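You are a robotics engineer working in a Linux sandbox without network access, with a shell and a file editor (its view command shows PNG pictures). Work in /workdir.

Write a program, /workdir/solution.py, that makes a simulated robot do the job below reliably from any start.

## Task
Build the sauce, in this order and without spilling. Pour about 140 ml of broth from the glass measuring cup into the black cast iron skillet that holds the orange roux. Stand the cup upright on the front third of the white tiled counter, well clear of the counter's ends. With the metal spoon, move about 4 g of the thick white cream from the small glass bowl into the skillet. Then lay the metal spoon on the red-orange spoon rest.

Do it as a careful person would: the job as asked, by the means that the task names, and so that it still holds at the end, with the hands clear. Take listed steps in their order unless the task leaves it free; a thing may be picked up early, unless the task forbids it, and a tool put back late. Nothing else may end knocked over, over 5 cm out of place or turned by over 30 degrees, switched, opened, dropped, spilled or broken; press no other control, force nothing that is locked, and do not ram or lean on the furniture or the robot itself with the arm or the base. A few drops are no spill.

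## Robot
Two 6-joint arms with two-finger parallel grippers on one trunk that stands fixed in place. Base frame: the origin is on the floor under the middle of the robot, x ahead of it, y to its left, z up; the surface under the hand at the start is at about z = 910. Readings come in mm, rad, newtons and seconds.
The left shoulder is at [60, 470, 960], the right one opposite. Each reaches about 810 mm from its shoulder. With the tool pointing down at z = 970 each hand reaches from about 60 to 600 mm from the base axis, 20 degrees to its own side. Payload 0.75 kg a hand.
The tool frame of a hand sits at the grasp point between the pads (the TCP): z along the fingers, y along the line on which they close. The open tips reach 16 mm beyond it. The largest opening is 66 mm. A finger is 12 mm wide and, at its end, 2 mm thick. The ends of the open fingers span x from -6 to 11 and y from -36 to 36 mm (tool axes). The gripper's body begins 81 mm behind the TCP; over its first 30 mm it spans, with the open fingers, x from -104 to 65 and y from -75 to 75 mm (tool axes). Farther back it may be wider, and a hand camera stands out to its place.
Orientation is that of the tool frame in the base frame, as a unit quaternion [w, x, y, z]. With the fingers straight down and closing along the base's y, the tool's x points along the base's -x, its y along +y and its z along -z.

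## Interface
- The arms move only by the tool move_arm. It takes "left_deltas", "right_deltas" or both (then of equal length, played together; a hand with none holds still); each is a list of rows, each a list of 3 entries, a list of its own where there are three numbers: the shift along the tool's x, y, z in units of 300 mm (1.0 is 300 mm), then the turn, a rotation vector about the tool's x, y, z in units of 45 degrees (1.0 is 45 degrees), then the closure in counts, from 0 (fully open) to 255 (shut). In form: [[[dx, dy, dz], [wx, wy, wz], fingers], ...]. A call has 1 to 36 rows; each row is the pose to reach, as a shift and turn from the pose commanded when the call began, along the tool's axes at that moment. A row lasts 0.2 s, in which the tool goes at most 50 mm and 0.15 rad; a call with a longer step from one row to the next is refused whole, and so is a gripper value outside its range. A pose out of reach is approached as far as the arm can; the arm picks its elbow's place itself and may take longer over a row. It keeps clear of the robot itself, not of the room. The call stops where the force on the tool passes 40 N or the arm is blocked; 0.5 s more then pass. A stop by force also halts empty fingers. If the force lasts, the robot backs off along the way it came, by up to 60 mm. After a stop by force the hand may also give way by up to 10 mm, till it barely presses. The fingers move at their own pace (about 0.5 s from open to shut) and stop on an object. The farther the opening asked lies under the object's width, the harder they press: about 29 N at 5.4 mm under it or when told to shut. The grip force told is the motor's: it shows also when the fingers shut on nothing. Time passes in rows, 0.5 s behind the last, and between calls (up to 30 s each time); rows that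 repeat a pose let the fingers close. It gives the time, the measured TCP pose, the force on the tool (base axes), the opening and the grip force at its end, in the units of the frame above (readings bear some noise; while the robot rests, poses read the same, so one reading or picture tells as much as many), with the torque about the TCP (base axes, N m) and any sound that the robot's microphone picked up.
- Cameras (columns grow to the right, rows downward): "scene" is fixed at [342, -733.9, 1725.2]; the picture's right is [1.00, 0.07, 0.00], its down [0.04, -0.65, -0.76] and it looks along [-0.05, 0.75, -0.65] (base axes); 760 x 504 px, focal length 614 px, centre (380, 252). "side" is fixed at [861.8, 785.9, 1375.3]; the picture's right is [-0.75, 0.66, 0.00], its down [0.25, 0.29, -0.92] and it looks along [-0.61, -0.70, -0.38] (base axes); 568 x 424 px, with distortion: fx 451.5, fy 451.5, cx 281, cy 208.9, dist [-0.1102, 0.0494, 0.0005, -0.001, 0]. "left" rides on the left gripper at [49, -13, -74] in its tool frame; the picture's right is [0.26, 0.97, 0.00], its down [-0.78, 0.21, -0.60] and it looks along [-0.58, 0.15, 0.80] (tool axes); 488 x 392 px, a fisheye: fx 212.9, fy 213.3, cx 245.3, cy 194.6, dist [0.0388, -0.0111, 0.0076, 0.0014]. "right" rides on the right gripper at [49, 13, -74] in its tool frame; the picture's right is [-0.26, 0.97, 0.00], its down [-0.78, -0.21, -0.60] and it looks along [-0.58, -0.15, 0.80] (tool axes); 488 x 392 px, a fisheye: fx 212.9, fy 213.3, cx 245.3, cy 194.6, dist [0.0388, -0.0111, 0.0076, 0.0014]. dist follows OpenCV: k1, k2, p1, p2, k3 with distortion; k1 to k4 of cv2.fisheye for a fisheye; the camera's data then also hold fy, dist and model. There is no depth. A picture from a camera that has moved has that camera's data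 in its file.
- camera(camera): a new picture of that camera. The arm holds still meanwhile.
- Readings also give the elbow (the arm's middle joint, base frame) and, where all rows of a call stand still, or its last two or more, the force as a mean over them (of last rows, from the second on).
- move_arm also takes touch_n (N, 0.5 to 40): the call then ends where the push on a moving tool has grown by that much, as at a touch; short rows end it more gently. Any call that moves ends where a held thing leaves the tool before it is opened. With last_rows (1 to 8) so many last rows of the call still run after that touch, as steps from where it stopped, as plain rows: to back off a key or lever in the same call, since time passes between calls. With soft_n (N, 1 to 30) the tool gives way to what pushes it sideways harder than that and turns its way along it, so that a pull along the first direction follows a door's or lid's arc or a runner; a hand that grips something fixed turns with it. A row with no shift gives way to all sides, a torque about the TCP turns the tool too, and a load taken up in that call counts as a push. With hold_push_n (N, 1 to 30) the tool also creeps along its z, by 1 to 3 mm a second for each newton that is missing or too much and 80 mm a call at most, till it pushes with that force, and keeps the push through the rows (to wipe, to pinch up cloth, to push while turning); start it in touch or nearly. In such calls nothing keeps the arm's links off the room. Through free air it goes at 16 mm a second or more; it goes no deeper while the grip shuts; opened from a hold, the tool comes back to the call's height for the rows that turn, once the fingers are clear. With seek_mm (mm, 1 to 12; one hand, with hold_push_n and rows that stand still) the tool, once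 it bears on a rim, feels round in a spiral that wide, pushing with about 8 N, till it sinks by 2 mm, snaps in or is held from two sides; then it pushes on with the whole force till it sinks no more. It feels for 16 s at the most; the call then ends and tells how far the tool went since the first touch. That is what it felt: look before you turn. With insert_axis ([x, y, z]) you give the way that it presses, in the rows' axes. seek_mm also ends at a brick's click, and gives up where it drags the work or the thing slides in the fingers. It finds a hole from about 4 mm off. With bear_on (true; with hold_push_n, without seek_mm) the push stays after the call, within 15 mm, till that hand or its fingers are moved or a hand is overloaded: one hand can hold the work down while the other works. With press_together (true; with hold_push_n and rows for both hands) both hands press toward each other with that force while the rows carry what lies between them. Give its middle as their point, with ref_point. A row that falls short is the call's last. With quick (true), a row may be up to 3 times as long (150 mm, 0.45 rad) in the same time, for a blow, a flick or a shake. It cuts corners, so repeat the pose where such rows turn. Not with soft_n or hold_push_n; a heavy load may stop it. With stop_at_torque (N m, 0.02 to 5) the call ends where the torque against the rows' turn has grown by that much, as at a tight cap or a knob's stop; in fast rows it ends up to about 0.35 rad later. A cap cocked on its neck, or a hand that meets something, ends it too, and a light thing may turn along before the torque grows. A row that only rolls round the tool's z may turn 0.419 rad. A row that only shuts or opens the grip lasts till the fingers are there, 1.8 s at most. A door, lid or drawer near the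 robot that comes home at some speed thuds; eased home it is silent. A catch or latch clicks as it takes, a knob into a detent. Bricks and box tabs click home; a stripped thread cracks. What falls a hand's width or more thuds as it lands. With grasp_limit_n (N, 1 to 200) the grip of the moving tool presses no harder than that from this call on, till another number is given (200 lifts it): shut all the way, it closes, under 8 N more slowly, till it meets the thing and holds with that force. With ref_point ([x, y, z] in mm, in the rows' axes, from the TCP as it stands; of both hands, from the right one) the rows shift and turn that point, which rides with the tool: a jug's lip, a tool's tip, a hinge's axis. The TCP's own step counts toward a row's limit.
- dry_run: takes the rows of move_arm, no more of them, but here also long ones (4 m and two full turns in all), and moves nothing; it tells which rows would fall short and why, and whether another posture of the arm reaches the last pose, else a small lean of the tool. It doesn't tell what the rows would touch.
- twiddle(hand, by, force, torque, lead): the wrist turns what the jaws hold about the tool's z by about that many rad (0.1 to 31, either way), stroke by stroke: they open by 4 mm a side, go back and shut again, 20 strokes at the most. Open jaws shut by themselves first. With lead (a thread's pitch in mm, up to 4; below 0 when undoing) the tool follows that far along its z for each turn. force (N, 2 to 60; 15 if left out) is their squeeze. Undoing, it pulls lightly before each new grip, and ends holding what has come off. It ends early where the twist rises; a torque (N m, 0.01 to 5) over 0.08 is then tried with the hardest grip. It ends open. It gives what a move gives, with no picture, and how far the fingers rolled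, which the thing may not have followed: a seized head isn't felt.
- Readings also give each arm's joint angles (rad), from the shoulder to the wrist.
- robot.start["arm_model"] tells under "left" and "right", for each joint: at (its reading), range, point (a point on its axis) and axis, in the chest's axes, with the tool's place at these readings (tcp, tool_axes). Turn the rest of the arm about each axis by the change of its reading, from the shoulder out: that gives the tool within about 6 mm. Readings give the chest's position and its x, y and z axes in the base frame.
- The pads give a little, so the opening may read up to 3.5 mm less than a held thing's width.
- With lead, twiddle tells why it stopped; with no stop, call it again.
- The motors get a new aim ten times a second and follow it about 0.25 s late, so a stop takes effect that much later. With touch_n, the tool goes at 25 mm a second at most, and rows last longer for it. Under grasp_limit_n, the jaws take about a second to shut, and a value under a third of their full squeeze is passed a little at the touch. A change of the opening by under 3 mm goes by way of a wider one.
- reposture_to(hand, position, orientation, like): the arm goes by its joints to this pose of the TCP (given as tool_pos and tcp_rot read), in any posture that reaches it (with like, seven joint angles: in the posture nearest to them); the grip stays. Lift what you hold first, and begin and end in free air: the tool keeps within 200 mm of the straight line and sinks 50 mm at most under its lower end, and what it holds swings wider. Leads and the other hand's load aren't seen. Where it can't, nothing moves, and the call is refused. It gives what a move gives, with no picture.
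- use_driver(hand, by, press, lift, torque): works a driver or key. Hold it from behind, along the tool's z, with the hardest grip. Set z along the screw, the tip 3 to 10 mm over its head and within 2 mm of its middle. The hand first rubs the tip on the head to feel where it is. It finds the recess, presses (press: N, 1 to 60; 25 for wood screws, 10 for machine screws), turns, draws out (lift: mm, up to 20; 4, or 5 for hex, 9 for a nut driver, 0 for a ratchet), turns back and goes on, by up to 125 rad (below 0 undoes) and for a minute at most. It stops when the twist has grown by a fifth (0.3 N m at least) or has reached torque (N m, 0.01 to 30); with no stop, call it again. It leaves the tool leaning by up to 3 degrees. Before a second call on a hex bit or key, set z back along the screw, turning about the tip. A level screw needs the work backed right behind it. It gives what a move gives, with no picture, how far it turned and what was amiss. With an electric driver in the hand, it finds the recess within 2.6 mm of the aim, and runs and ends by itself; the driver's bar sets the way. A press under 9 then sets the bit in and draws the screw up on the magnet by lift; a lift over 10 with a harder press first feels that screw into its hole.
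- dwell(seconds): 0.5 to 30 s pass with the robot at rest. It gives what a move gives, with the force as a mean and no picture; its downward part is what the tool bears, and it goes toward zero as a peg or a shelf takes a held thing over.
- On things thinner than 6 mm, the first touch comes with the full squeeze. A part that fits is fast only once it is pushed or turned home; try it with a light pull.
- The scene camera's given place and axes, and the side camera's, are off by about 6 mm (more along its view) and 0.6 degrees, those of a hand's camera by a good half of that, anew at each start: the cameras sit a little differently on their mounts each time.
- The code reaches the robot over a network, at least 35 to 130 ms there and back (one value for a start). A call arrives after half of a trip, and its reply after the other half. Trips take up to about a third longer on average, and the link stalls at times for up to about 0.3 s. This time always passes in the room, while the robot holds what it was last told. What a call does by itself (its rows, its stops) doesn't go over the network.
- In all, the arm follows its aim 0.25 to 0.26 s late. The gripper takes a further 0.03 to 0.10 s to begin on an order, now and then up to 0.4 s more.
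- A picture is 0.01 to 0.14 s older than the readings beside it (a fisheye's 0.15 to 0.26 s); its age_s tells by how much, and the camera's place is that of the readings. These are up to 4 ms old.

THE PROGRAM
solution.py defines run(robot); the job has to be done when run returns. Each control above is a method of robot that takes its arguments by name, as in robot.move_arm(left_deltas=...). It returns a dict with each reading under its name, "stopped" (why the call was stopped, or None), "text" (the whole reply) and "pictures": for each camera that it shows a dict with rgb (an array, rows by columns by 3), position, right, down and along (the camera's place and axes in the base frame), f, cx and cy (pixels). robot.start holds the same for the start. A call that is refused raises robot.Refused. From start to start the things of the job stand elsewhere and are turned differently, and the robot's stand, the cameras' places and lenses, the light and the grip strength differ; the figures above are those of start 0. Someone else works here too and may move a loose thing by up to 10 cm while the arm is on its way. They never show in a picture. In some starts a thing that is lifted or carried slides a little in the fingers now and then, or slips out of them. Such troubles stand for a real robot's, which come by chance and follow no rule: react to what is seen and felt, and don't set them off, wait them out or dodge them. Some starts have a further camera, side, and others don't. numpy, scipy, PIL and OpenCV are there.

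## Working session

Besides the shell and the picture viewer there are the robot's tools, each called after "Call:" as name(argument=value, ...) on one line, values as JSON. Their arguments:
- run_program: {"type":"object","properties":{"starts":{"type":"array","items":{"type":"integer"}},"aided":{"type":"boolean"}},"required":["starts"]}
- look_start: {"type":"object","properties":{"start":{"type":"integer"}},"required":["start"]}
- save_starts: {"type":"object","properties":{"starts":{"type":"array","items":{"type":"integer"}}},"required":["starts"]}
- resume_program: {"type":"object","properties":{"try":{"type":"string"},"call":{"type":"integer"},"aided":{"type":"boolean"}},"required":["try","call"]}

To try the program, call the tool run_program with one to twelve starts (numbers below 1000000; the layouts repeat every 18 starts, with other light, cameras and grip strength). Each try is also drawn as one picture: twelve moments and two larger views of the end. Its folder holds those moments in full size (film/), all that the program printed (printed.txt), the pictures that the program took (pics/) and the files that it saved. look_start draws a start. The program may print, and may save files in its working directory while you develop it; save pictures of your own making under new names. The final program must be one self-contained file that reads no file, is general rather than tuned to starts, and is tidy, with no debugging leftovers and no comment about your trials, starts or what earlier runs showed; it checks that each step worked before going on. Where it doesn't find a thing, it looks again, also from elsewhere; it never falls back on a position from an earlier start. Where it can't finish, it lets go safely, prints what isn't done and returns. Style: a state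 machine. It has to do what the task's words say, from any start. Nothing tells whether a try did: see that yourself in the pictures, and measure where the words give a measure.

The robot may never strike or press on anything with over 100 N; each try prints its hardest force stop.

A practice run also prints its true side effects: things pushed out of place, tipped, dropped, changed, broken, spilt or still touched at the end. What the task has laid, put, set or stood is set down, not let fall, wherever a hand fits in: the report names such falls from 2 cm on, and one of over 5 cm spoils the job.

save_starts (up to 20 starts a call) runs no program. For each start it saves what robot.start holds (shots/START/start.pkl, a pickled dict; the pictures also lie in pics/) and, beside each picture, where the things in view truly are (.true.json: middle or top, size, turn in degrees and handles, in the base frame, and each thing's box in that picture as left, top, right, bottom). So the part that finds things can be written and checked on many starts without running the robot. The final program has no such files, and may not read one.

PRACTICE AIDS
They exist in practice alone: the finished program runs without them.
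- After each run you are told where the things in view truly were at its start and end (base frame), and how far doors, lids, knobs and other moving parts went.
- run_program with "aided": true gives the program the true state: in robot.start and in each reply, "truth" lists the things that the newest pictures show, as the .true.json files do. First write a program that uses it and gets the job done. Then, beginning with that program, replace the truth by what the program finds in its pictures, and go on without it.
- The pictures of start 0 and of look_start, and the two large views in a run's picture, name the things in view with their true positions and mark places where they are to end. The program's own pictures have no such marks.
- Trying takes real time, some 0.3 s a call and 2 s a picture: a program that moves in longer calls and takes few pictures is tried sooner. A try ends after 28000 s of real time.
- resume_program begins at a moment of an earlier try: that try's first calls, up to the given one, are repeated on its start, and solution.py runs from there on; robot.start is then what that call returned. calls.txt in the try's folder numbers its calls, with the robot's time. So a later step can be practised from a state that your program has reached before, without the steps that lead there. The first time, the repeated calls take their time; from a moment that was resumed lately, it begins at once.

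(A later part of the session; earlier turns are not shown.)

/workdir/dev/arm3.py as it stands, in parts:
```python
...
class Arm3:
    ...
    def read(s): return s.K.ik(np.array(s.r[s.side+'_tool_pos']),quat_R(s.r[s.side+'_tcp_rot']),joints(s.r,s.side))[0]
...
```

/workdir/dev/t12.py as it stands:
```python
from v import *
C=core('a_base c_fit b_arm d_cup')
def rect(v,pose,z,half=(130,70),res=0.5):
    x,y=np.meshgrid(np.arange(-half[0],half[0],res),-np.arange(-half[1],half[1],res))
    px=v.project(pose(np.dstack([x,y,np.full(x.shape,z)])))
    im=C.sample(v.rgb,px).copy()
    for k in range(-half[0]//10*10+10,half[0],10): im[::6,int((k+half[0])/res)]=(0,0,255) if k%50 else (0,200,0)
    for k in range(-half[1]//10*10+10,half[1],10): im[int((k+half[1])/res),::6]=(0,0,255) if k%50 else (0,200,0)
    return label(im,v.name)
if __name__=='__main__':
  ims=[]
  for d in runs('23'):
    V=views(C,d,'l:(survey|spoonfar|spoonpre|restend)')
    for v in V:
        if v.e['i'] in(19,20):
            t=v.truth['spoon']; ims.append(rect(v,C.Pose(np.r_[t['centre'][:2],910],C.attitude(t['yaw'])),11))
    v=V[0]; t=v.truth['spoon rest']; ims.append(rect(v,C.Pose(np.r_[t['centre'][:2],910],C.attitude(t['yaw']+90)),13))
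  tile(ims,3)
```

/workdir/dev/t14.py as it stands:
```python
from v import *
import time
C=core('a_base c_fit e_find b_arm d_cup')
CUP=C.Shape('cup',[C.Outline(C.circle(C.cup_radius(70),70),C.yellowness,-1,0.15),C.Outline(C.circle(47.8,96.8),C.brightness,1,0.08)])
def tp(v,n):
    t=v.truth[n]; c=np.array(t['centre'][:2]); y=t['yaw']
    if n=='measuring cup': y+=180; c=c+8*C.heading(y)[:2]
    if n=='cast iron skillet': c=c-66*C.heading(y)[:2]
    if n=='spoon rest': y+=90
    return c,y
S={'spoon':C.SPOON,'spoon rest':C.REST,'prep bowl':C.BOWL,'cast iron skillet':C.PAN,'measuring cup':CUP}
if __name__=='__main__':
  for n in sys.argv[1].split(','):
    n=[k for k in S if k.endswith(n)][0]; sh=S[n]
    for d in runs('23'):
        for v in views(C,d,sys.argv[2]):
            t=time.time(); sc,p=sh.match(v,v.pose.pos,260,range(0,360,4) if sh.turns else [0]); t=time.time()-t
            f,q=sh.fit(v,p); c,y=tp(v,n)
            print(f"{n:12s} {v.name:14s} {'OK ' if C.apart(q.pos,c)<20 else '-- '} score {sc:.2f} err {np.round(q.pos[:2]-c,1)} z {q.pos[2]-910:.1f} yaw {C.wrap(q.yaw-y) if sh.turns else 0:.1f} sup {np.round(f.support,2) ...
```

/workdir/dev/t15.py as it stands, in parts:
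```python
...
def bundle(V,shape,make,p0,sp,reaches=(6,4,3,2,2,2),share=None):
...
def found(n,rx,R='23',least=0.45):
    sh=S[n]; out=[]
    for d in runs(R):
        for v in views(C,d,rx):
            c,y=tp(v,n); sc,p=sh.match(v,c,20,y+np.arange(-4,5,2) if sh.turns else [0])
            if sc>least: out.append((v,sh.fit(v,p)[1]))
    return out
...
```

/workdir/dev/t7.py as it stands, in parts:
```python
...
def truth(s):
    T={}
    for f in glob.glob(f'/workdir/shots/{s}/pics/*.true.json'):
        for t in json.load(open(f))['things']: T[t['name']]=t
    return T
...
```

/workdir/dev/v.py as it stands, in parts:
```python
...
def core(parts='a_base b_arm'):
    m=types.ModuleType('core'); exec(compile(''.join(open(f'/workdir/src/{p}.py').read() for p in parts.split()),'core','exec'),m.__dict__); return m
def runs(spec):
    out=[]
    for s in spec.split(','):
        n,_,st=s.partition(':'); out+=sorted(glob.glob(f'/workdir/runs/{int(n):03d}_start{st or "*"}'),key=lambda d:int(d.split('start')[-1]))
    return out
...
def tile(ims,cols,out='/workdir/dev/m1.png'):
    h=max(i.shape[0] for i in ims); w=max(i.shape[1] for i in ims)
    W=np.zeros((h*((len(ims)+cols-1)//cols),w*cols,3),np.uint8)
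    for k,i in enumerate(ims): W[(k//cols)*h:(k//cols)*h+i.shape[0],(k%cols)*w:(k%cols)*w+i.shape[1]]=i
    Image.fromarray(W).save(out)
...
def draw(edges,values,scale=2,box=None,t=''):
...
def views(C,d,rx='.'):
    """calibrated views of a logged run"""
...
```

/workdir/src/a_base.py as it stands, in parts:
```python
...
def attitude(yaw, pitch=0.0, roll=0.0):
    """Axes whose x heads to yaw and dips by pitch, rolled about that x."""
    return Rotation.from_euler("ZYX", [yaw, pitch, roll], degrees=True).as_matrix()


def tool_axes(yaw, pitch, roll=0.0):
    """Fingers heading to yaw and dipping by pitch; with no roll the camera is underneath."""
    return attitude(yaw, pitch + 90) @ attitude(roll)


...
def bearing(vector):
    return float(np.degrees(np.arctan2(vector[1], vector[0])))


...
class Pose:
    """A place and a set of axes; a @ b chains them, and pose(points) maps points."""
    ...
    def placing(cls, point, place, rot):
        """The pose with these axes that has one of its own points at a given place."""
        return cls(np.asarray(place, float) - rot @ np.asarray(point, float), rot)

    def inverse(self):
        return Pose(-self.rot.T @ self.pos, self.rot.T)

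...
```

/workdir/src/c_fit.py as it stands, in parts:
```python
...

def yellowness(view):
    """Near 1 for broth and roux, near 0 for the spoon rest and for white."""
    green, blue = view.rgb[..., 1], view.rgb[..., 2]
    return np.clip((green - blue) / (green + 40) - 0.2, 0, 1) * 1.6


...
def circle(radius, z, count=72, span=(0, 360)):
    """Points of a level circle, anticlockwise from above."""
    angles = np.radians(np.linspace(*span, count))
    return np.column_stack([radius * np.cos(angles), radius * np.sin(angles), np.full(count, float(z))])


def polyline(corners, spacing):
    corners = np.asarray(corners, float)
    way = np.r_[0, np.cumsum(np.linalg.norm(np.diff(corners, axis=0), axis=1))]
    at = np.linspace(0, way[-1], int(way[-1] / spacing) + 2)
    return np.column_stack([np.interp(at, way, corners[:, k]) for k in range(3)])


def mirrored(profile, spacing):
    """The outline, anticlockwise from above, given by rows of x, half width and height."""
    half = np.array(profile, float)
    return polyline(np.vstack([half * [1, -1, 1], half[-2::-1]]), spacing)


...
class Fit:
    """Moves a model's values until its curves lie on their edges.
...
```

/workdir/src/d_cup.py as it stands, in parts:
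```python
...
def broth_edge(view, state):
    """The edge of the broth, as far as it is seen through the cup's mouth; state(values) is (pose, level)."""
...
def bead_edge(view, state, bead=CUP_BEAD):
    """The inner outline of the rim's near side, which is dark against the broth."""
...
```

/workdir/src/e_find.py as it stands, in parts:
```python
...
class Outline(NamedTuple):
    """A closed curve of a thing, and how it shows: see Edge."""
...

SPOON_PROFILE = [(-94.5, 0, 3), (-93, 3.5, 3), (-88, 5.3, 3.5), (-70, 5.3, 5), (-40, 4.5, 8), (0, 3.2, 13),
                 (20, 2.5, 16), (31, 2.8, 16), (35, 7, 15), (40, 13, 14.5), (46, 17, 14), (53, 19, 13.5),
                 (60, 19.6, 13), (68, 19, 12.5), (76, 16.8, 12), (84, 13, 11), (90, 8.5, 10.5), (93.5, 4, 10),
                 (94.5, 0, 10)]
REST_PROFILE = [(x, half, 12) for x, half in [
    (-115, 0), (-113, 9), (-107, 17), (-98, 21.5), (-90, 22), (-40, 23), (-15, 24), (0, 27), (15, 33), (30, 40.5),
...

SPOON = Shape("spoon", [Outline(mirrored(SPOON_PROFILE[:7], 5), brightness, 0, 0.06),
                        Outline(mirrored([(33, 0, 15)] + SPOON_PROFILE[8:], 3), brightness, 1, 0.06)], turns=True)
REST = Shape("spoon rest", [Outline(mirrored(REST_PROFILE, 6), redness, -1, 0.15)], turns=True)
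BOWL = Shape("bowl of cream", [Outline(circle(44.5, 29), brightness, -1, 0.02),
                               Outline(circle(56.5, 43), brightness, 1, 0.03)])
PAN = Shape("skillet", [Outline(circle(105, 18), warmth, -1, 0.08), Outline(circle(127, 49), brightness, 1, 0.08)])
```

View /workdir/dev/m2.png

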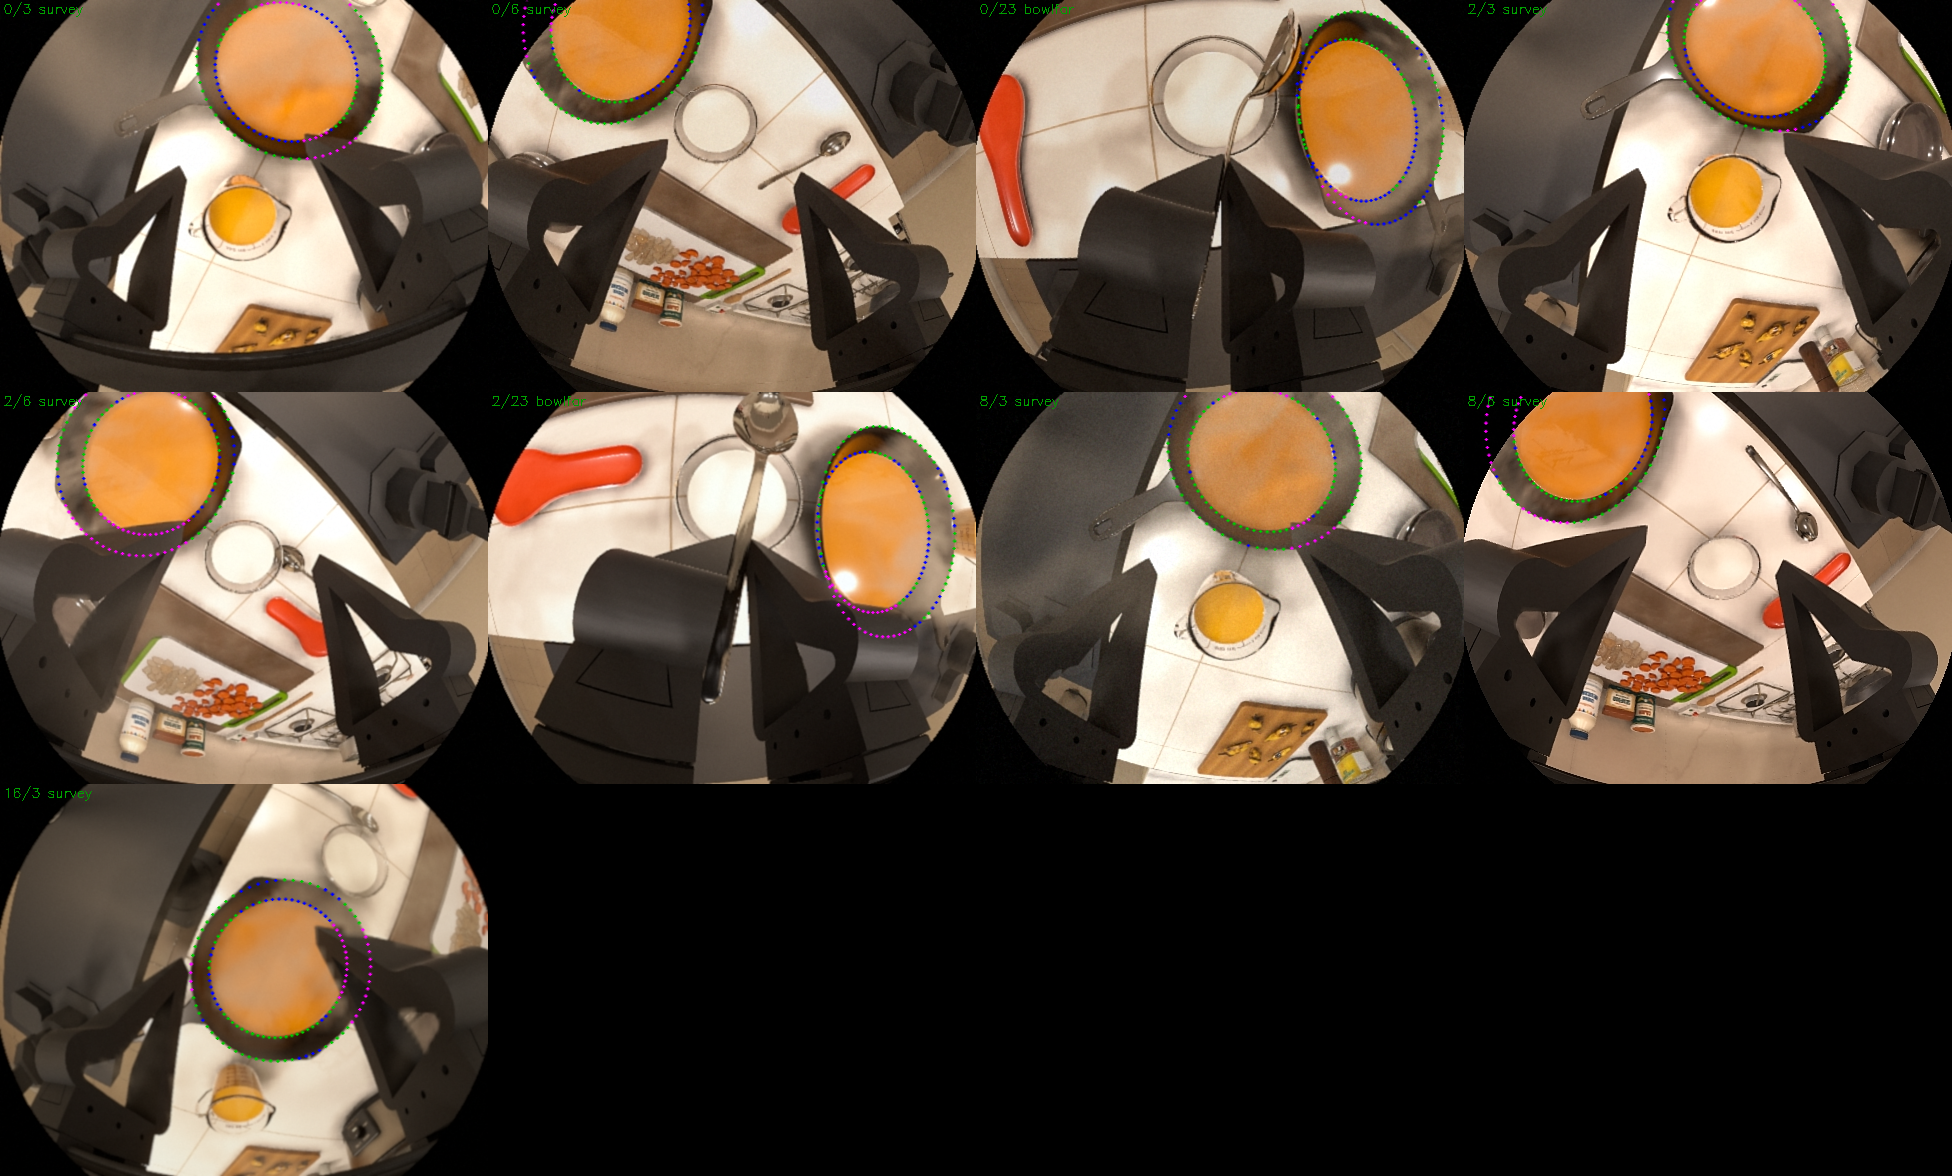

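```bash
cd /workdir; python - <<'E'
p='src/c_fit.py'; s=open(p).read()
s=s.replace('''def yellowness(view):''','''def glow(view):
    """High for what is both bright and orange."""
    return (view.rgb[..., 0] - view.rgb[..., 2]) / 255


def yellowness(view):''')
open(p,'w').write(s)
p='src/e_find.py'; s=open(p).read()
s=s.replace("circle(44.5, 29)","circle(46.8, 29.7)").replace("circle(56.5, 43)","circle(56.8, 43.2)").replace("Outline(circle(105, 18), warmth, -1, 0.08), Outline(circle(127, 49)","Outline(circle(105, 17), glow, -1, 0.08), Outline(circle(127, 50)")
open(p,'w').write(s)
E
cd dev; cat > t16.py <<'E'
from t15 import *
V=found('cast iron skillet','survey|bowlfar|cupover',least=0.35)
f,per=bundle(V,C.PAN,lambda p:[C.circle(p[0],p[1]),C.circle(p[2],p[3])],[105,18,127,49],[6,10,3,3])
print(f.values[:4],np.round(f.support,2))
V=found('spoon','l:(survey|spoonfar|spoonpre|spoonat)',least=0.5)
P=np.array(C.SPOON_PROFILE,float); n=len(P)
def prof(p):
    Q=P.copy(); Q[1:-1,1]+=p[:n-2]; Q[:,2]+=np.interp(Q[:,0],[-94,-40,0,28,36,60,94],p[n-2:n+5]); Q[8,0]+=p[n+5]; Q[9,0]+=p[n+5]*.5; return Q
def res(Q,k):
    Q=np.vstack([Q*[1,-1,1],Q[::-1]]) if Q[-1,1] else np.vstack([Q*[1,-1,1],Q[-2::-1]]); t=np.linspace(0,len(Q)-1,k); return np.column_stack([np.interp(t,np.arange(len(Q)),Q[:,j]) for j in range(3)])
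def make(p):
    Q=prof(p); H=Q[:8]; return [C.polyline(np.vstack([H[::-1],H*[1,-1,1]]),1)[np.linspace(0,240,70).astype(int)],res(Q[8:],63)]
f,per=bundle(V,C.SPOON,make,np.zeros(n+6),[0.7]*(n-2)+[3]*7+[1],(4,3,2,2,2),share=lambda v:v.name.split('/')[0] if v.e['i']>=19 else v.name)
print(np.round(prof(f.values[:n+6]),1).tolist())
for i,(v,es,k) in enumerate(per): print(v.name,f.values[k+3].round(1),np.round(f.support[2*i:2*i+2],2))
tile([draw(es,f.values,2,(180,0,360,260),v.name) for v,es,k in per if v.e['i'] in(20,21)],4)
E
time python t16.py
```

```text
[105.35  13.96 126.86  51.79] [0.95 1.   0.92 0.86 1.   0.86 0.69 0.57 0.74 0.6  0.98 0.79 1.   0.86 1.   0.67 0.9  0.71 0.7  0.77 0.99 1.   0.77 0.67 0.99 0.87 1.   0.85 0.67 0.56 0.55 0.54 0.71 0.7  0.82 0.72 0.92 0.76 0.6  0.76 0.75 0.56]
[[-94.5, 0.0, 3.0], [-93.0, 4.0, 3.0], [-88.0, 5.2, 3.5], [-70.0, 5.3, 5.1], [-40.0, 4.4, 8.2], [0.0, 2.7, 15.9], [20.0, 2.6, 19.2], [31.0, 3.1, 18.1], [35.4, 6.9, 15.5], [40.2, 12.9, 14.7], [46.0, 16.4, 14.4], [53.0, 18.9, 14.0], [60.0, 19.9, 13.6], [68.0, 19.2, 14.3], [76.0, 17.1, 15.0], [84.0, 13.5, 15.2], [90.0, 9.3, 15.6], [93.5, 4.7, 15.6], [94.5, 0.0, 15.7]]
0/5 survey -0.1 [0.96 0.81]
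0/6 survey 0.5 [1. 1.]
0/7 survey 0.6 [0.99 0.98]
0/9 survey -0.5 [0.72 0.95]
0/19 spoonfar 1.4 [0.9  0.92]
0/20 spoonpre 1.4 [0.88 0.91]
0/21 spoonat 1.4 [0.83 0.89]
2/5 survey 0.3 [0.95 0.72]
2/6 survey -0.3 [1.   0.94]
2/7 survey -0.5 [1.   0.91]
2/8 survey 0.3 [1.   0.72]
2/9 survey -0.1 [0.86 0.75]
2/19 spoonfar -1.7 [0.64 0.29]
2/20 spoonpre -1.7 [0.79 0.21]
2/21 spoonat -1.7 [0.7  0.23]
8/5 survey 0.3 [0.98 0.9 ]
8/6 survey 0.2 [0.93 0.95]
8/7 survey -0.1 [0.73 0.95]
8/9 survey -0.3 [0.9  0.83]
8/19 spoonfar 1.8 [0.84 0.97]
8/20 spoonpre 1.8 [0.64 0.95]
8/21 spoonat 1.8 [0.54 0.92]
16/6 survey -0.2 [0.42 0.73]
16/7 survey -0.8 [0.67 0.75]
16/8 survey 0.1 [0.67 0.97]
16/19 spoonfar 2.4 [0.86 0.87]
16/20 spoonpre 2.4 [0.73 0.69]
16/21 spoonat 2.4 [0.65 0.79]
real	0m12.602s
user	0m13.587s
sys	0m0.367s
```

View /workdir/dev/m1.png

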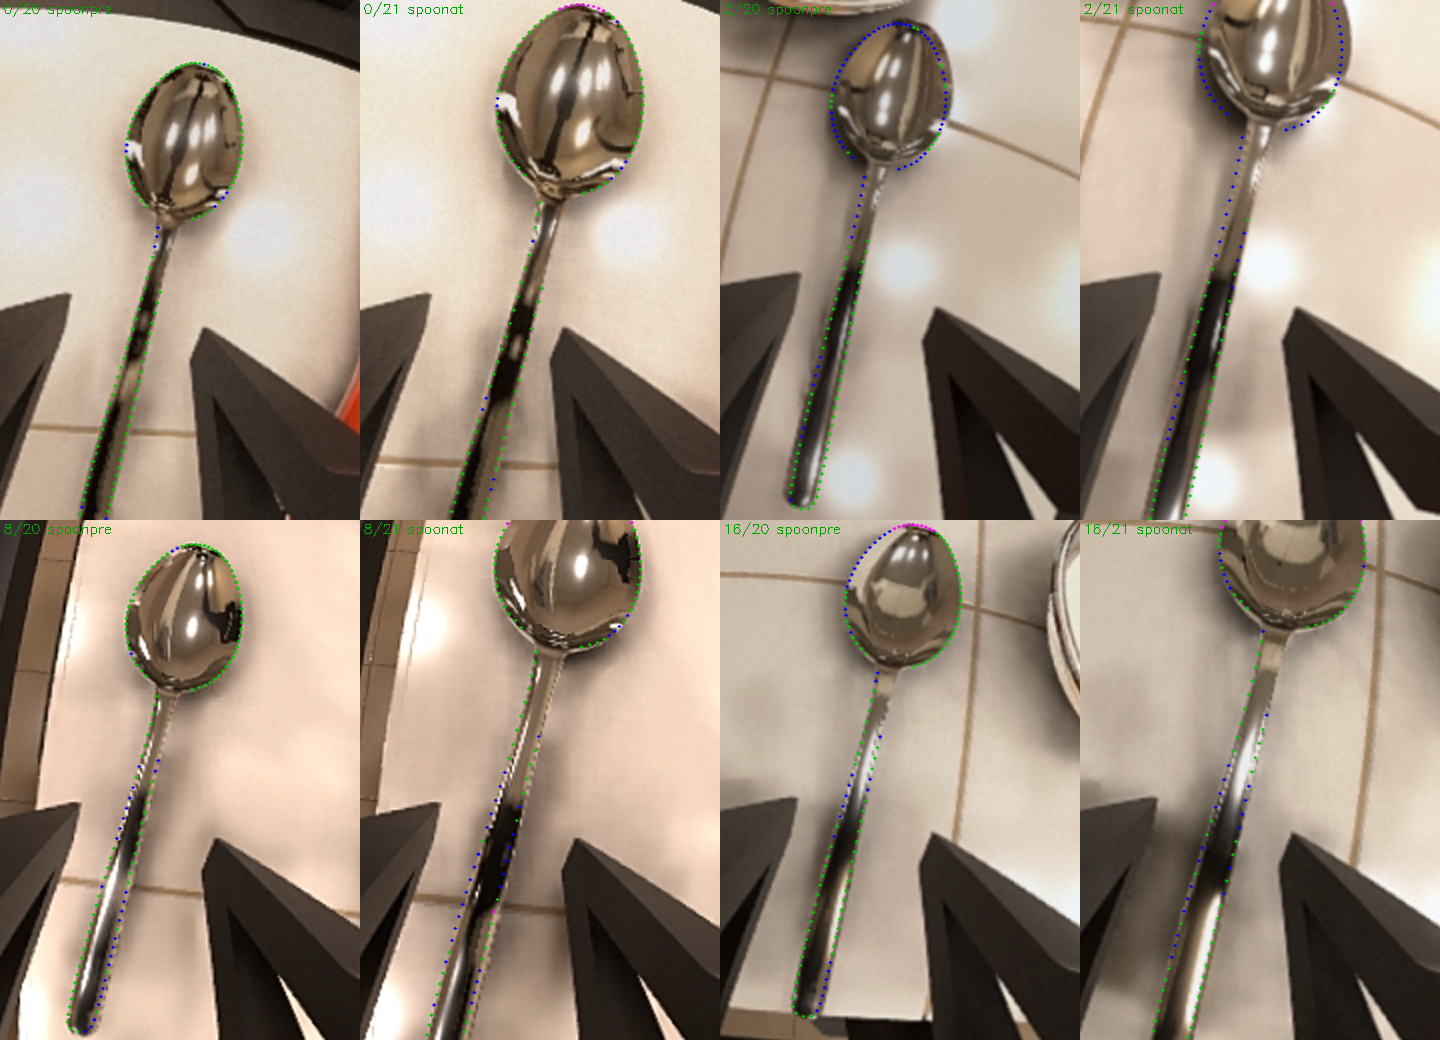

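```bash
cd /workdir/dev; cat > t17.py <<'E'
from t12 import *
d=runs('23:0')[0]; ims=[]
for v in views(C,d,'spoonlift|bowlfar|bowlpre'):
    S=C.Pose.placing([3,0,16],[-12,0,4],C.tool_axes(180,115))
    p=v.tool@S.inverse()
    print(v.truth['spoon'])
    ims.append(rect(v,p,12,(110,40),0.25))
tile(ims,1)
E
python t17.py
```

```text
{'name': 'spoon', 'centre': [342.0, 365.0, 944.0], 'size': [189.0, 39.0, 18.0], 'yaw': 161.0, 'tilt': 88, 'foot_top_z': [914.0, 974.0], 'handles': [[367.0, 357.0, 941.0]]}
{'name': 'spoon', 'centre': [324.0, 215.0, 1044.0], 'size': [189.0, 39.0, 18.0], 'yaw': -29.0, 'tilt': 90, 'foot_top_z': [1011.0, 1076.0], 'handles': [[301.0, 227.0, 1047.0]]}
{'name': 'spoon', 'centre': [296.0, 224.0, 1021.0], 'size': [189.0, 39.0, 18.0], 'yaw': -32.0, 'tilt': 95, 'foot_top_z': [947.0, 1096.0], 'handles': [[278.0, 235.0, 1038.0]]}
```

View /workdir/dev/m1.png

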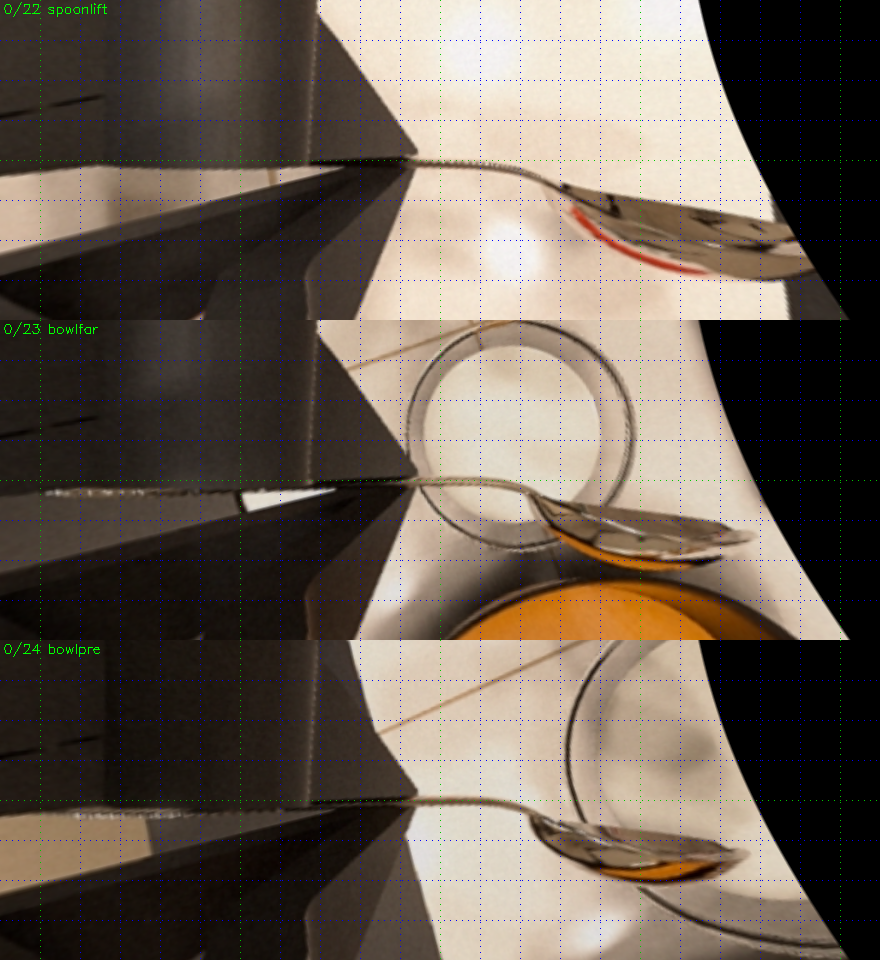

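```bash
cd /workdir; python - <<'E'
import re
p='src/e_find.py'; s=open(p).read()
a=s.index('SPOON_PROFILE = '); b=s.index('REST_PROFILE')
s=s[:a]+'''SPOON_HANDLE = [(-94.5, 0, 2), (-93, 4, 2), (-88, 5.2, 3), (-70, 5.3, 5.5), (-40, 4.4, 10), (0, 2.8, 15.5),
                (16, 2.6, 17.5), (30, 2.9, 16)]
SPOON_BOWL = [(x, half, 14.5) for x, half in [
    (33.5, 0), (35.4, 6.9), (40.2, 12.9), (46, 16.4), (53, 18.9), (60, 19.8), (68, 19.2), (76, 17.1), (84, 13.5),
    (90, 9.3), (93.5, 4.7), (94.5, 0)]]
'''+s[b:]
s=s.replace("mirrored(SPOON_PROFILE[:7], 5)","mirrored(SPOON_HANDLE[::-1], 5)").replace("mirrored([(33, 0, 15)] + SPOON_PROFILE[8:], 3), brightness, 1,","mirrored(SPOON_BOWL, 3), brightness, 0,")
s=s.replace("circle(105, 17)","circle(105.5, 16)").replace("circle(127, 50)","circle(127, 51)")
open(p,'w').write(s)
p='src/c_fit.py'; s=open(p).read()
s=s.replace("half[-2::-1]]), spacing)","half[::-1]]), spacing)")
open(p,'w').write(s)
E
cd dev; python t14.py spoon 'l:(survey|spoonfar|spoonpre|spoonat|restend)' | cut -c 13-
cat > t18.py <<'E'
from v import *
C=core('a_base c_fit e_find b_arm d_cup')
G=C.Pose.placing(C.FINGERTIP,C.CUP_PINCH,C.tool_axes(0,57,180))
ims=[]
for d in runs('23'):
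    for v in views(C,d,'cupat|cuplift|cupover|cuptilt|cupback'):
        st=lambda x,v=v:(v.tool@G.inverse()@C.Pose.placing(C.CUP_PINCH,C.CUP_PINCH+x[:3],C.attitude(x[3],x[4],x[5])),x[6])
        es=[C.broth_edge(v,st),C.bead_edge(v,st,(46.5,92.5,2.3))]
        f=C.Fit(es,[0,0,0,0,0,0,73.2],[3,1,3,1,3,1,.3],(14,10,7,5,3,3))
        print(v.name,f.values,np.round(f.support,2)); ims.append(draw(es,f.values,1.2,(90,0,400,200),v.name))
tile(ims,5)
E
python t18.py
```

```text
 0/5 survey     OK  score 0.62 err [7.2 6.6] z -0.1 yaw 0.4 sup [0.94 0.91] seen [0.9 1. ] t 0.8
 0/6 survey     OK  score 0.63 err [9.7 6.2] z 0.7 yaw 0.0 sup [0.94 0.97] seen [0.9 1. ] t 0.8
 0/7 survey     OK  score 0.61 err [11.1  6.4] z 0.8 yaw -0.0 sup [0.94 0.92] seen [1. 1.] t 0.8
 0/8 survey     OK  score 0.49 err [12.   5.3] z -0.0 yaw -0.8 sup [0.85 0.  ] seen [0.96 0.  ] t 0.8
 0/9 survey     OK  score 0.59 err [9.8 9.3] z -0.1 yaw 0.1 sup [0.72 0.98] seen [1. 1.] t 0.8
 0/19 spoonfar  OK  score 0.72 err [7.8 6.1] z 0.9 yaw 0.4 sup [0.9  0.94] seen [1. 1.] t 0.8
 0/20 spoonpre  OK  score 0.69 err [8.5 5.9] z 1.8 yaw 0.1 sup [0.94 0.92] seen [1. 1.] t 0.8
 0/21 spoonat   OK  score 0.61 err [3.1 7.5] z -2.6 yaw 0.1 sup [0.82 0.75] seen [1.   0.87] t 0.8
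 0/28 restend   OK  score 0.57 err [12.9  6.2] z 0.5 yaw -1.0 sup [0.49 0.87] seen [1. 1.] t 0.9
 2/5 survey     OK  score 0.56 err [ -0.6 -10.1] z 0.7 yaw 0.1 sup [0.88 0.81] seen [1. 1.] t 0.9
 2/6 survey     --  score 0.53 err [-121.5 -207.4] z -0.3 yaw 2.9 sup [0.74 0.39] seen [1.   0.92] t 0.9
 2/7 survey     OK  score 0.67 err [ -3.2 -12. ] z -0.4 yaw 1.1 sup [0.89 0.88] seen [1. 1.] t 1.0
 2/8 survey     OK  score 0.60 err [ -2.5 -10.2] z 0.6 yaw 0.3 sup [1.   0.77] seen [1. 1.] t 0.8
 2/9 survey     OK  score 0.56 err [-2.  -7.1] z 0.1 yaw 0.3 sup [0.85 0.77] seen [0.9 1. ] t 0.8
 2/19 spoonfar  OK  score 0.59 err [ 2.2 -0.1] z -0.1 yaw 1.5 sup [0.42 0.54] seen [1. 1.] t 0.9
 2/20 spoonpre  OK  score 0.58 err [ 1.3 -3.7] z -0.2 yaw 1.4 sup [0.7  0.31] seen [1. 1.] t 0.9
 2/21 spoonat   OK  score 0.53 err [4.  0.5] z -0.4 yaw 3.5 sup [0.47 0.2 ] seen [1.   0.72] t 0.9
 2/28 restend   OK  score 0.65 err [ 0.6 -7.3] z 1.6 yaw -1.2 sup [0.5  0.76] seen [1. 1.] t 0.8
 8/5 survey     OK  score 0.61 err [-2.4  3.2] z 0.7 yaw 0.5 sup [0.87 0.83] seen [1. 1.] t 0.8
 8/6 survey     OK  score 0.70 err [-2.4  3.6] z 0.7 yaw -0.5 sup [0.92 0.95] seen [1. 1.] t 0.7
 8/7 survey     OK  score 0.71 err [-2.2  4.9] z 0.4 yaw -1.3 sup [0.77 0.96] seen [0.5 1. ] t 0.7
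 8/8 survey     --  score 0.43 err [252.9  -5.5] z -0.3 yaw -177.6 sup [0.72 0.  ] seen [0.98 0.  ] t 0.7
 8/9 survey     OK  score 0.64 err [-2.4  6.6] z -0.1 yaw -0.9 sup [0.92 0.84] seen [1.   0.98] t 0.7
 8/19 spoonfar  OK  score 0.72 err [-0.2  6.8] z 1.5 yaw -0.9 sup [0.8  0.97] seen [1. 1.] t 0.7
 8/20 spoonpre  OK  score 0.60 err [1.3 6.1] z 1.9 yaw -0.1 sup [0.57 0.95] seen [1. 1.] t 0.8
 8/21 spoonat   OK  score 0.56 err [1.4 2.9] z -0.2 yaw -1.9 sup [0.74 0.47] seen [0.98 0.7 ] t 0.8
 8/28 restend   OK  score 0.75 err [0.7 2.5] z 2.5 yaw -0.7 sup [0.64 0.87] seen [1. 1.] t 0.8
 16/5 survey    --  score 0.49 err [ 25. 193.] z -0.1 yaw -153.8 sup [0.58 0.41] seen [1. 1.] t 0.9
 16/6 survey    OK  score 0.56 err [ 6.9 -2.5] z -0.1 yaw 0.5 sup [0.65 0.8 ] seen [1.   0.34] t 1.0
 16/7 survey    OK  score 0.52 err [ 8.4 -1.5] z -0.4 yaw -0.1 sup [0.67 0.85] seen [1. 1.] t 0.9
 16/8 survey    --  score 0.46 err [ 199.9 -104.5] z -0.2 yaw 97.9 sup [0.61 0.  ] seen [0.98 0.17] t 0.9
 16/9 survey    --  score 0.50 err [ 27.7 195.7] z -0.3 yaw -153.7 sup [0.5  0.49] seen [1. 1.] t 0.9
 16/19 spoonfar OK  score 0.67 err [11.2 -2.2] z 1.8 yaw 0.5 sup [0.75 0.95] seen [1. 1.] t 0.9
 16/20 spoonpre OK  score 0.58 err [11.3 -2.6] z 2.4 yaw 0.1 sup [0.72 0.91] seen [1.   0.89] t 0.9
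 16/21 spoonat  OK  score 0.45 err [ 6.9 -2.5] z 0.3 yaw -0.0 sup [0.75 0.32] seen [1.   0.62] t 0.9
 16/28 restend  OK  score 0.69 err [12.2  0.1] z 3.2 yaw -1.0 sup [0.54 0.83] seen [1. 1.] t 0.8
0/13 cupat [-0.5  -0.08 -1.3  -0.06 -0.44  0.16 73.22] [0.97 0.69]
0/14 cuplift [-0.31 -0.11 -1.5  -0.09 -0.54 -0.05 73.23] [0.94 0.62]
0/15 cupover [-1.62 -0.14 -0.86 -0.12  0.94  0.16 73.18] [0.94 0.5 ]
0/16 cuptilt [-1.   -0.17 -0.68 -0.14  0.23  0.27 73.18] [0.64 0.45]
0/17 cupback [-0.55  0.   -1.5   0.    0.01 -0.01 73.2 ] [0.5  0.73]
2/13 cupat [-0.31  0.11  0.76  0.09 -0.54 -0.11 73.2 ] [0.1  0.05]
2/14 cuplift [-0.25 -0.11 -0.76 -0.09  0.1   0.11 73.2 ] [0.01 0.08]
2/15 cupover [-0.42 -0.07  0.88 -0.05 -0.47  0.07 73.2 ] [0.02 0.09]
2/16 cuptilt [ 0.83 -0.7  -1.91 -0.57 -0.1   0.87 73.2 ] [0.05 0.35]
2/17 cupback [ 0.04  0.1   0.77  0.08 -0.43 -0.01 73.21] [0.13 0.08]
8/13 cupat [-1.57  0.15  0.88  0.12  0.77 -0.06 73.19] [0.93 0.55]
8/14 cuplift [-1.45  0.08  0.74  0.06  1.01 -0.03 73.17] [0.72 0.51]
8/15 cupover [-2.91  0.05  0.73  0.05  2.75 -0.03 73.16] [1.   0.46]
8/16 cuptilt [-2.21  0.04  0.38  0.03  1.99  0.12 73.18] [0.64 0.33]
8/17 cupback [-1.83 -0.15  1.25 -0.12  1.59 -0.17 73.13] [0.24 0.58]
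16/13 cupat [ 0.67  0.87 -0.3   0.69 -1.18 -0.63 73.24] [0.55 0.55]
16/14 cuplift [ 0.07  0.47 -1.41  0.38  0.47 -0.71 73.22] [0.68 0.6 ]
16/15 cupover [-2.91  0.27 -0.31  0.26  3.28 -0.76 73.15] [0.73 0.44]
16/16 cuptilt [-1.38  0.48 -0.45  0.4   1.9  -0.29 73.15] [0.86 0.45]
16/17 cupback [-0.42  0.53 -1.34  0.44  1.12 -0.68 73.22] [0.52 0.67]
```

View /workdir/dev/m1.png

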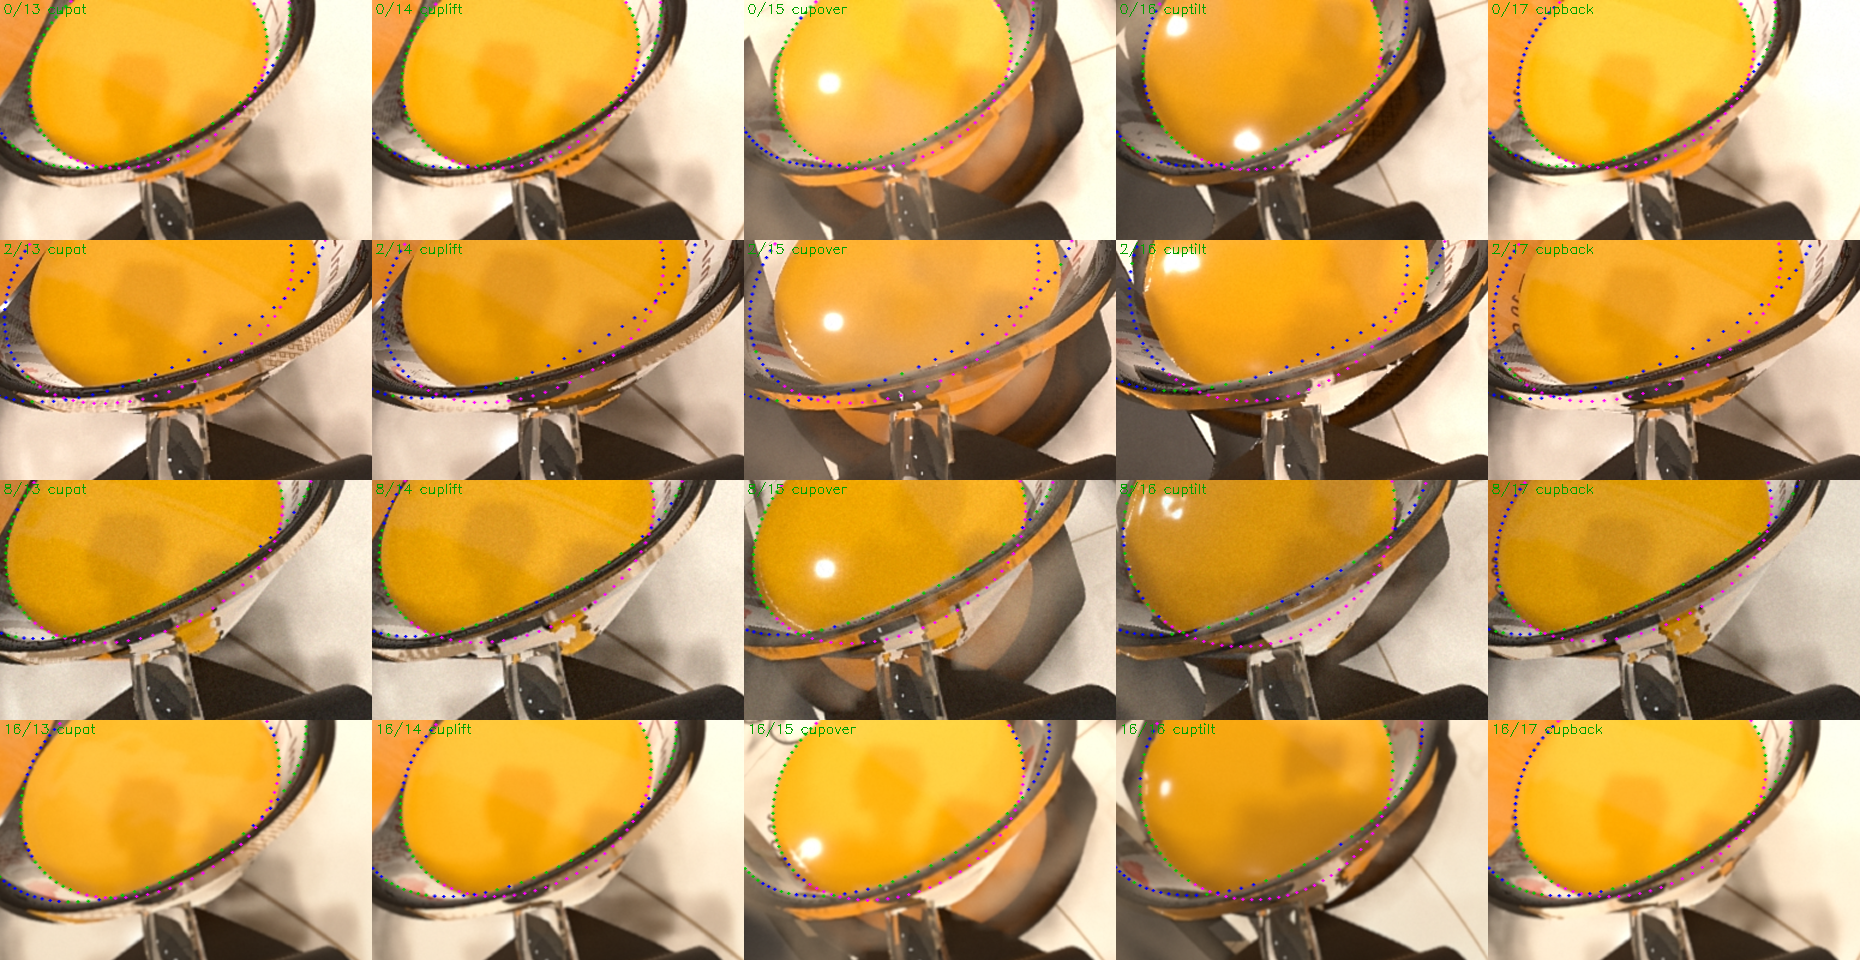

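```bash
cd /workdir; for s in 0 2 8 16; do echo start $s; grep -E "dev |INHAND measuring" runs/023_start$s/printed.txt | cut -c1-150 | awk 'NR==1||NR>4' | head -9; done; cd dev; python - <<'E'
from v import *
C=core('a_base c_fit e_find b_arm d_cup')
for d in runs('23'):
    for v in views(C,d,'cuppre|cupat|cuplift|cupover|cupback'):
        t=v.truth['measuring cup']; print(v.name,'cup yaw',t['yaw']+180,'tool heading',round(C.bearing(v.tool.rot[:,2]),1),t['centre'],t['tilt'],v.e['width'])
E
```

```text
start 0
   dev 0
   INHAND measuring cup cupat [40.   4.6 25.1] tilt 0 yaw -135.0 foot [910.0, 1008.0] toolpitch 56.6 w 4.2
   INHAND measuring cup cuplift [39.7  4.5 25.5] tilt 3 yaw -135.0 foot [909.0, 1013.0] toolpitch 59.4 w 4.2
   INHAND measuring cup cuplift [40.1  4.4 26.2] tilt 1 yaw -135.0 foot [984.0, 1083.0] toolpitch 57.2 w 4.2
   INHAND measuring cup cupover [37.9  6.  24.4] tilt 1 yaw -106.0 foot [987.0, 1086.0] toolpitch 57.2 w 4.2
   INHAND measuring cup cuptilt [37.6  6.2 24.5] tilt 16 yaw -107.0 foot [981.0, 1110.0] toolpitch 71.9 w 4.2
   INHAND measuring cup cuptilt [38.8  5.9 23.8] tilt 15 yaw -107.0 foot [982.0, 1110.0] toolpitch 71.9 w 4.2
   INHAND measuring cup cupback [37.3  5.6 24.6] tilt 2 yaw -107.0 foot [977.0, 1079.0] toolpitch 58.0 w 4.2
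   INHAND measuring cup cupback [39.5  5.  26.2] tilt 0 yaw -135.0 foot [992.0, 1090.0] toolpitch 56.3 w 4.2
start 2
   dev 6
   INHAND measuring cup cupat [36.2 -0.2 21.1] tilt 0 yaw -135.0 foot [910.0, 1008.0] toolpitch 57.3 w 4.5
   INHAND measuring cup cuplift [35.4  0.1 20.8] tilt 3 yaw -135.0 foot [910.0, 1014.0] toolpitch 59.6 w 4.3
   INHAND measuring cup cuplift [35.8  0.1 22.1] tilt 1 yaw -135.0 foot [984.0, 1083.0] toolpitch 57.6 w 4.3
   INHAND measuring cup cupover [37.1 -0.9 23.5] tilt 1 yaw -111.0 foot [988.0, 1087.0] toolpitch 57.0 w 4.3
   INHAND measuring cup cuptilt [38.  -0.6 22.8] tilt 15 yaw -111.0 foot [981.0, 1111.0] toolpitch 71.8 w 4.3
   INHAND measuring cup cuptilt [38.  -0.6 22.8] tilt 15 yaw -111.0 foot [981.0, 1111.0] toolpitch 71.8 w 4.3
   INHAND measuring cup cupback [37.4 -1.6 22.9] tilt 2 yaw -111.0 foot [978.0, 1080.0] toolpitch 58.3 w 4.3
   INHAND measuring cup cupback [35.6 -0.4 21.8] tilt 1 yaw -134.0 foot [993.0, 1091.0] toolpitch 56.3 w 4.3
start 8
   dev 0
   INHAND measuring cup cupat [40.7  4.5 22.1] tilt 0 yaw -134.0 foot [910.0, 1007.0] toolpitch 57.2 w 4.4
   INHAND measuring cup cuplift [39.9  5.7 22.7] tilt 3 yaw -134.0 foot [911.0, 1015.0] toolpitch 59.6 w 4.4
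   INHAND measuring cup cuplift [39.9  5.6 22.9] tilt 1 yaw -134.0 foot [982.0, 1083.0] toolpitch 57.9 w 4.4
   INHAND measuring cup cupover [37.1  7.5 21.8] tilt 1 yaw -106.0 foot [993.0, 1092.0] toolpitch 56.5 w 4.4
   INHAND measuring cup cuptilt [38.   7.  21.8] tilt 16 yaw -106.0 foot [983.0, 1111.0] toolpitch 72.0 w 4.4
   INHAND measuring cup cuptilt [38.3  7.  20.8] tilt 16 yaw -106.0 foot [983.0, 1112.0] toolpitch 72.0 w 4.4
   INHAND measuring cup cupback [37.4  6.6 21.7] tilt 2 yaw -107.0 foot [979.0, 1081.0] toolpitch 57.8 w 4.4
   INHAND measuring cup cupback [39.4  5.7 23.2] tilt 1 yaw -134.0 foot [993.0, 1092.0] toolpitch 56.7 w 4.4
start 16
   dev 0
   INHAND measuring cup cupat [35.7  2.4 20.5] tilt 0 yaw -135.0 foot [910.0, 1007.0] toolpitch 56.9 w 4.3
   INHAND measuring cup cuplift [35.1  2.3 21.4] tilt 3 yaw -135.0 foot [912.0, 1017.0] toolpitch 58.8 w 4.3
   INHAND measuring cup cuplift [35.1  2.9 21.8] tilt 1 yaw -135.0 foot [983.0, 1084.0] toolpitch 57.4 w 4.3
   INHAND measuring cup cupover [33.3  2.4 21.4] tilt 1 yaw -122.0 foot [989.0, 1090.0] toolpitch 56.6 w 4.3
   INHAND measuring cup cuptilt [33.6  2.  23. ] tilt 16 yaw -122.0 foot [980.0, 1111.0] toolpitch 71.7 w 4.3
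   INHAND measuring cup cuptilt [33.9  2.1 22. ] tilt 16 yaw -122.0 foot [981.0, 1111.0] toolpitch 71.7 w 4.3
   INHAND measuring cup cupback [34.   2.3 21.8] tilt 2 yaw -121.0 foot [984.0, 1086.0] toolpitch 57.6 w 4.3
   INHAND measuring cup cupback [34.9  2.1 21.3] tilt 1 yaw -135.0 foot [988.0, 1087.0] toolpitch 56.4 w 4.3
0/12 cuppre cup yaw 45.0 tool heading 45.5 [370.0, -210.0, 959.0] 0 37.9
0/13 cupat cup yaw 45.0 tool heading 46.1 [383.0, -203.0, 959.0] 0 4.2
0/14 cuplift cup yaw 45.0 tool heading 46.8 [379.0, -205.0, 962.0] 3 4.2
0/15 cupover cup yaw 74.0 tool heading 74.2 [349.0, -56.0, 1037.0] 1 4.2
0/17 cupback cup yaw 45.0 tool heading 46.3 [383.0, -204.0, 981.0] 0 4.2
2/12 cuppre cup yaw 45.0 tool heading 51.8 [370.0, -160.0, 959.0] 0 37.9
2/13 cupat cup yaw 45.0 tool heading 50.9 [373.0, -152.0, 959.0] 0 4.5
2/14 cuplift cup yaw 45.0 tool heading 51.2 [370.0, -154.0, 962.0] 3 4.3
2/15 cupover cup yaw 69.0 tool heading 75.8 [344.0, -7.0, 1037.0] 1 4.3
2/17 cupback cup yaw 45.0 tool heading 50.6 [372.0, -153.0, 982.0] 0 4.3
8/12 cuppre cup yaw 45.0 tool heading 44.4 [370.0, -210.0, 959.0] 0 38.0
8/13 cupat cup yaw 46.0 tool heading 44.3 [381.0, -206.0, 959.0] 0 4.4
8/14 cuplift cup yaw 46.0 tool heading 45.1 [379.0, -209.0, 963.0] 3 4.4
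8/15 cupover cup yaw 74.0 tool heading 71.9 [350.0, -59.0, 1042.0] 1 4.4
8/17 cupback cup yaw 46.0 tool heading 44.5 [381.0, -207.0, 985.0] 0 4.4
16/12 cuppre cup yaw 45.0 tool heading 46.9 [420.0, -360.0, 959.0] 0 38.2
16/13 cupat cup yaw 45.0 tool heading 46.6 [427.0, -355.0, 959.0] 0 4.3
16/14 cuplift cup yaw 45.0 tool heading 49.2 [422.0, -356.0, 965.0] 3 4.3
16/15 cupover cup yaw 58.0 tool heading 59.3 [374.0, -201.0, 1040.0] 1 4.3
16/17 cupback cup yaw 45.0 tool heading 46.9 [427.0, -356.0, 979.0] 1 4.3
```

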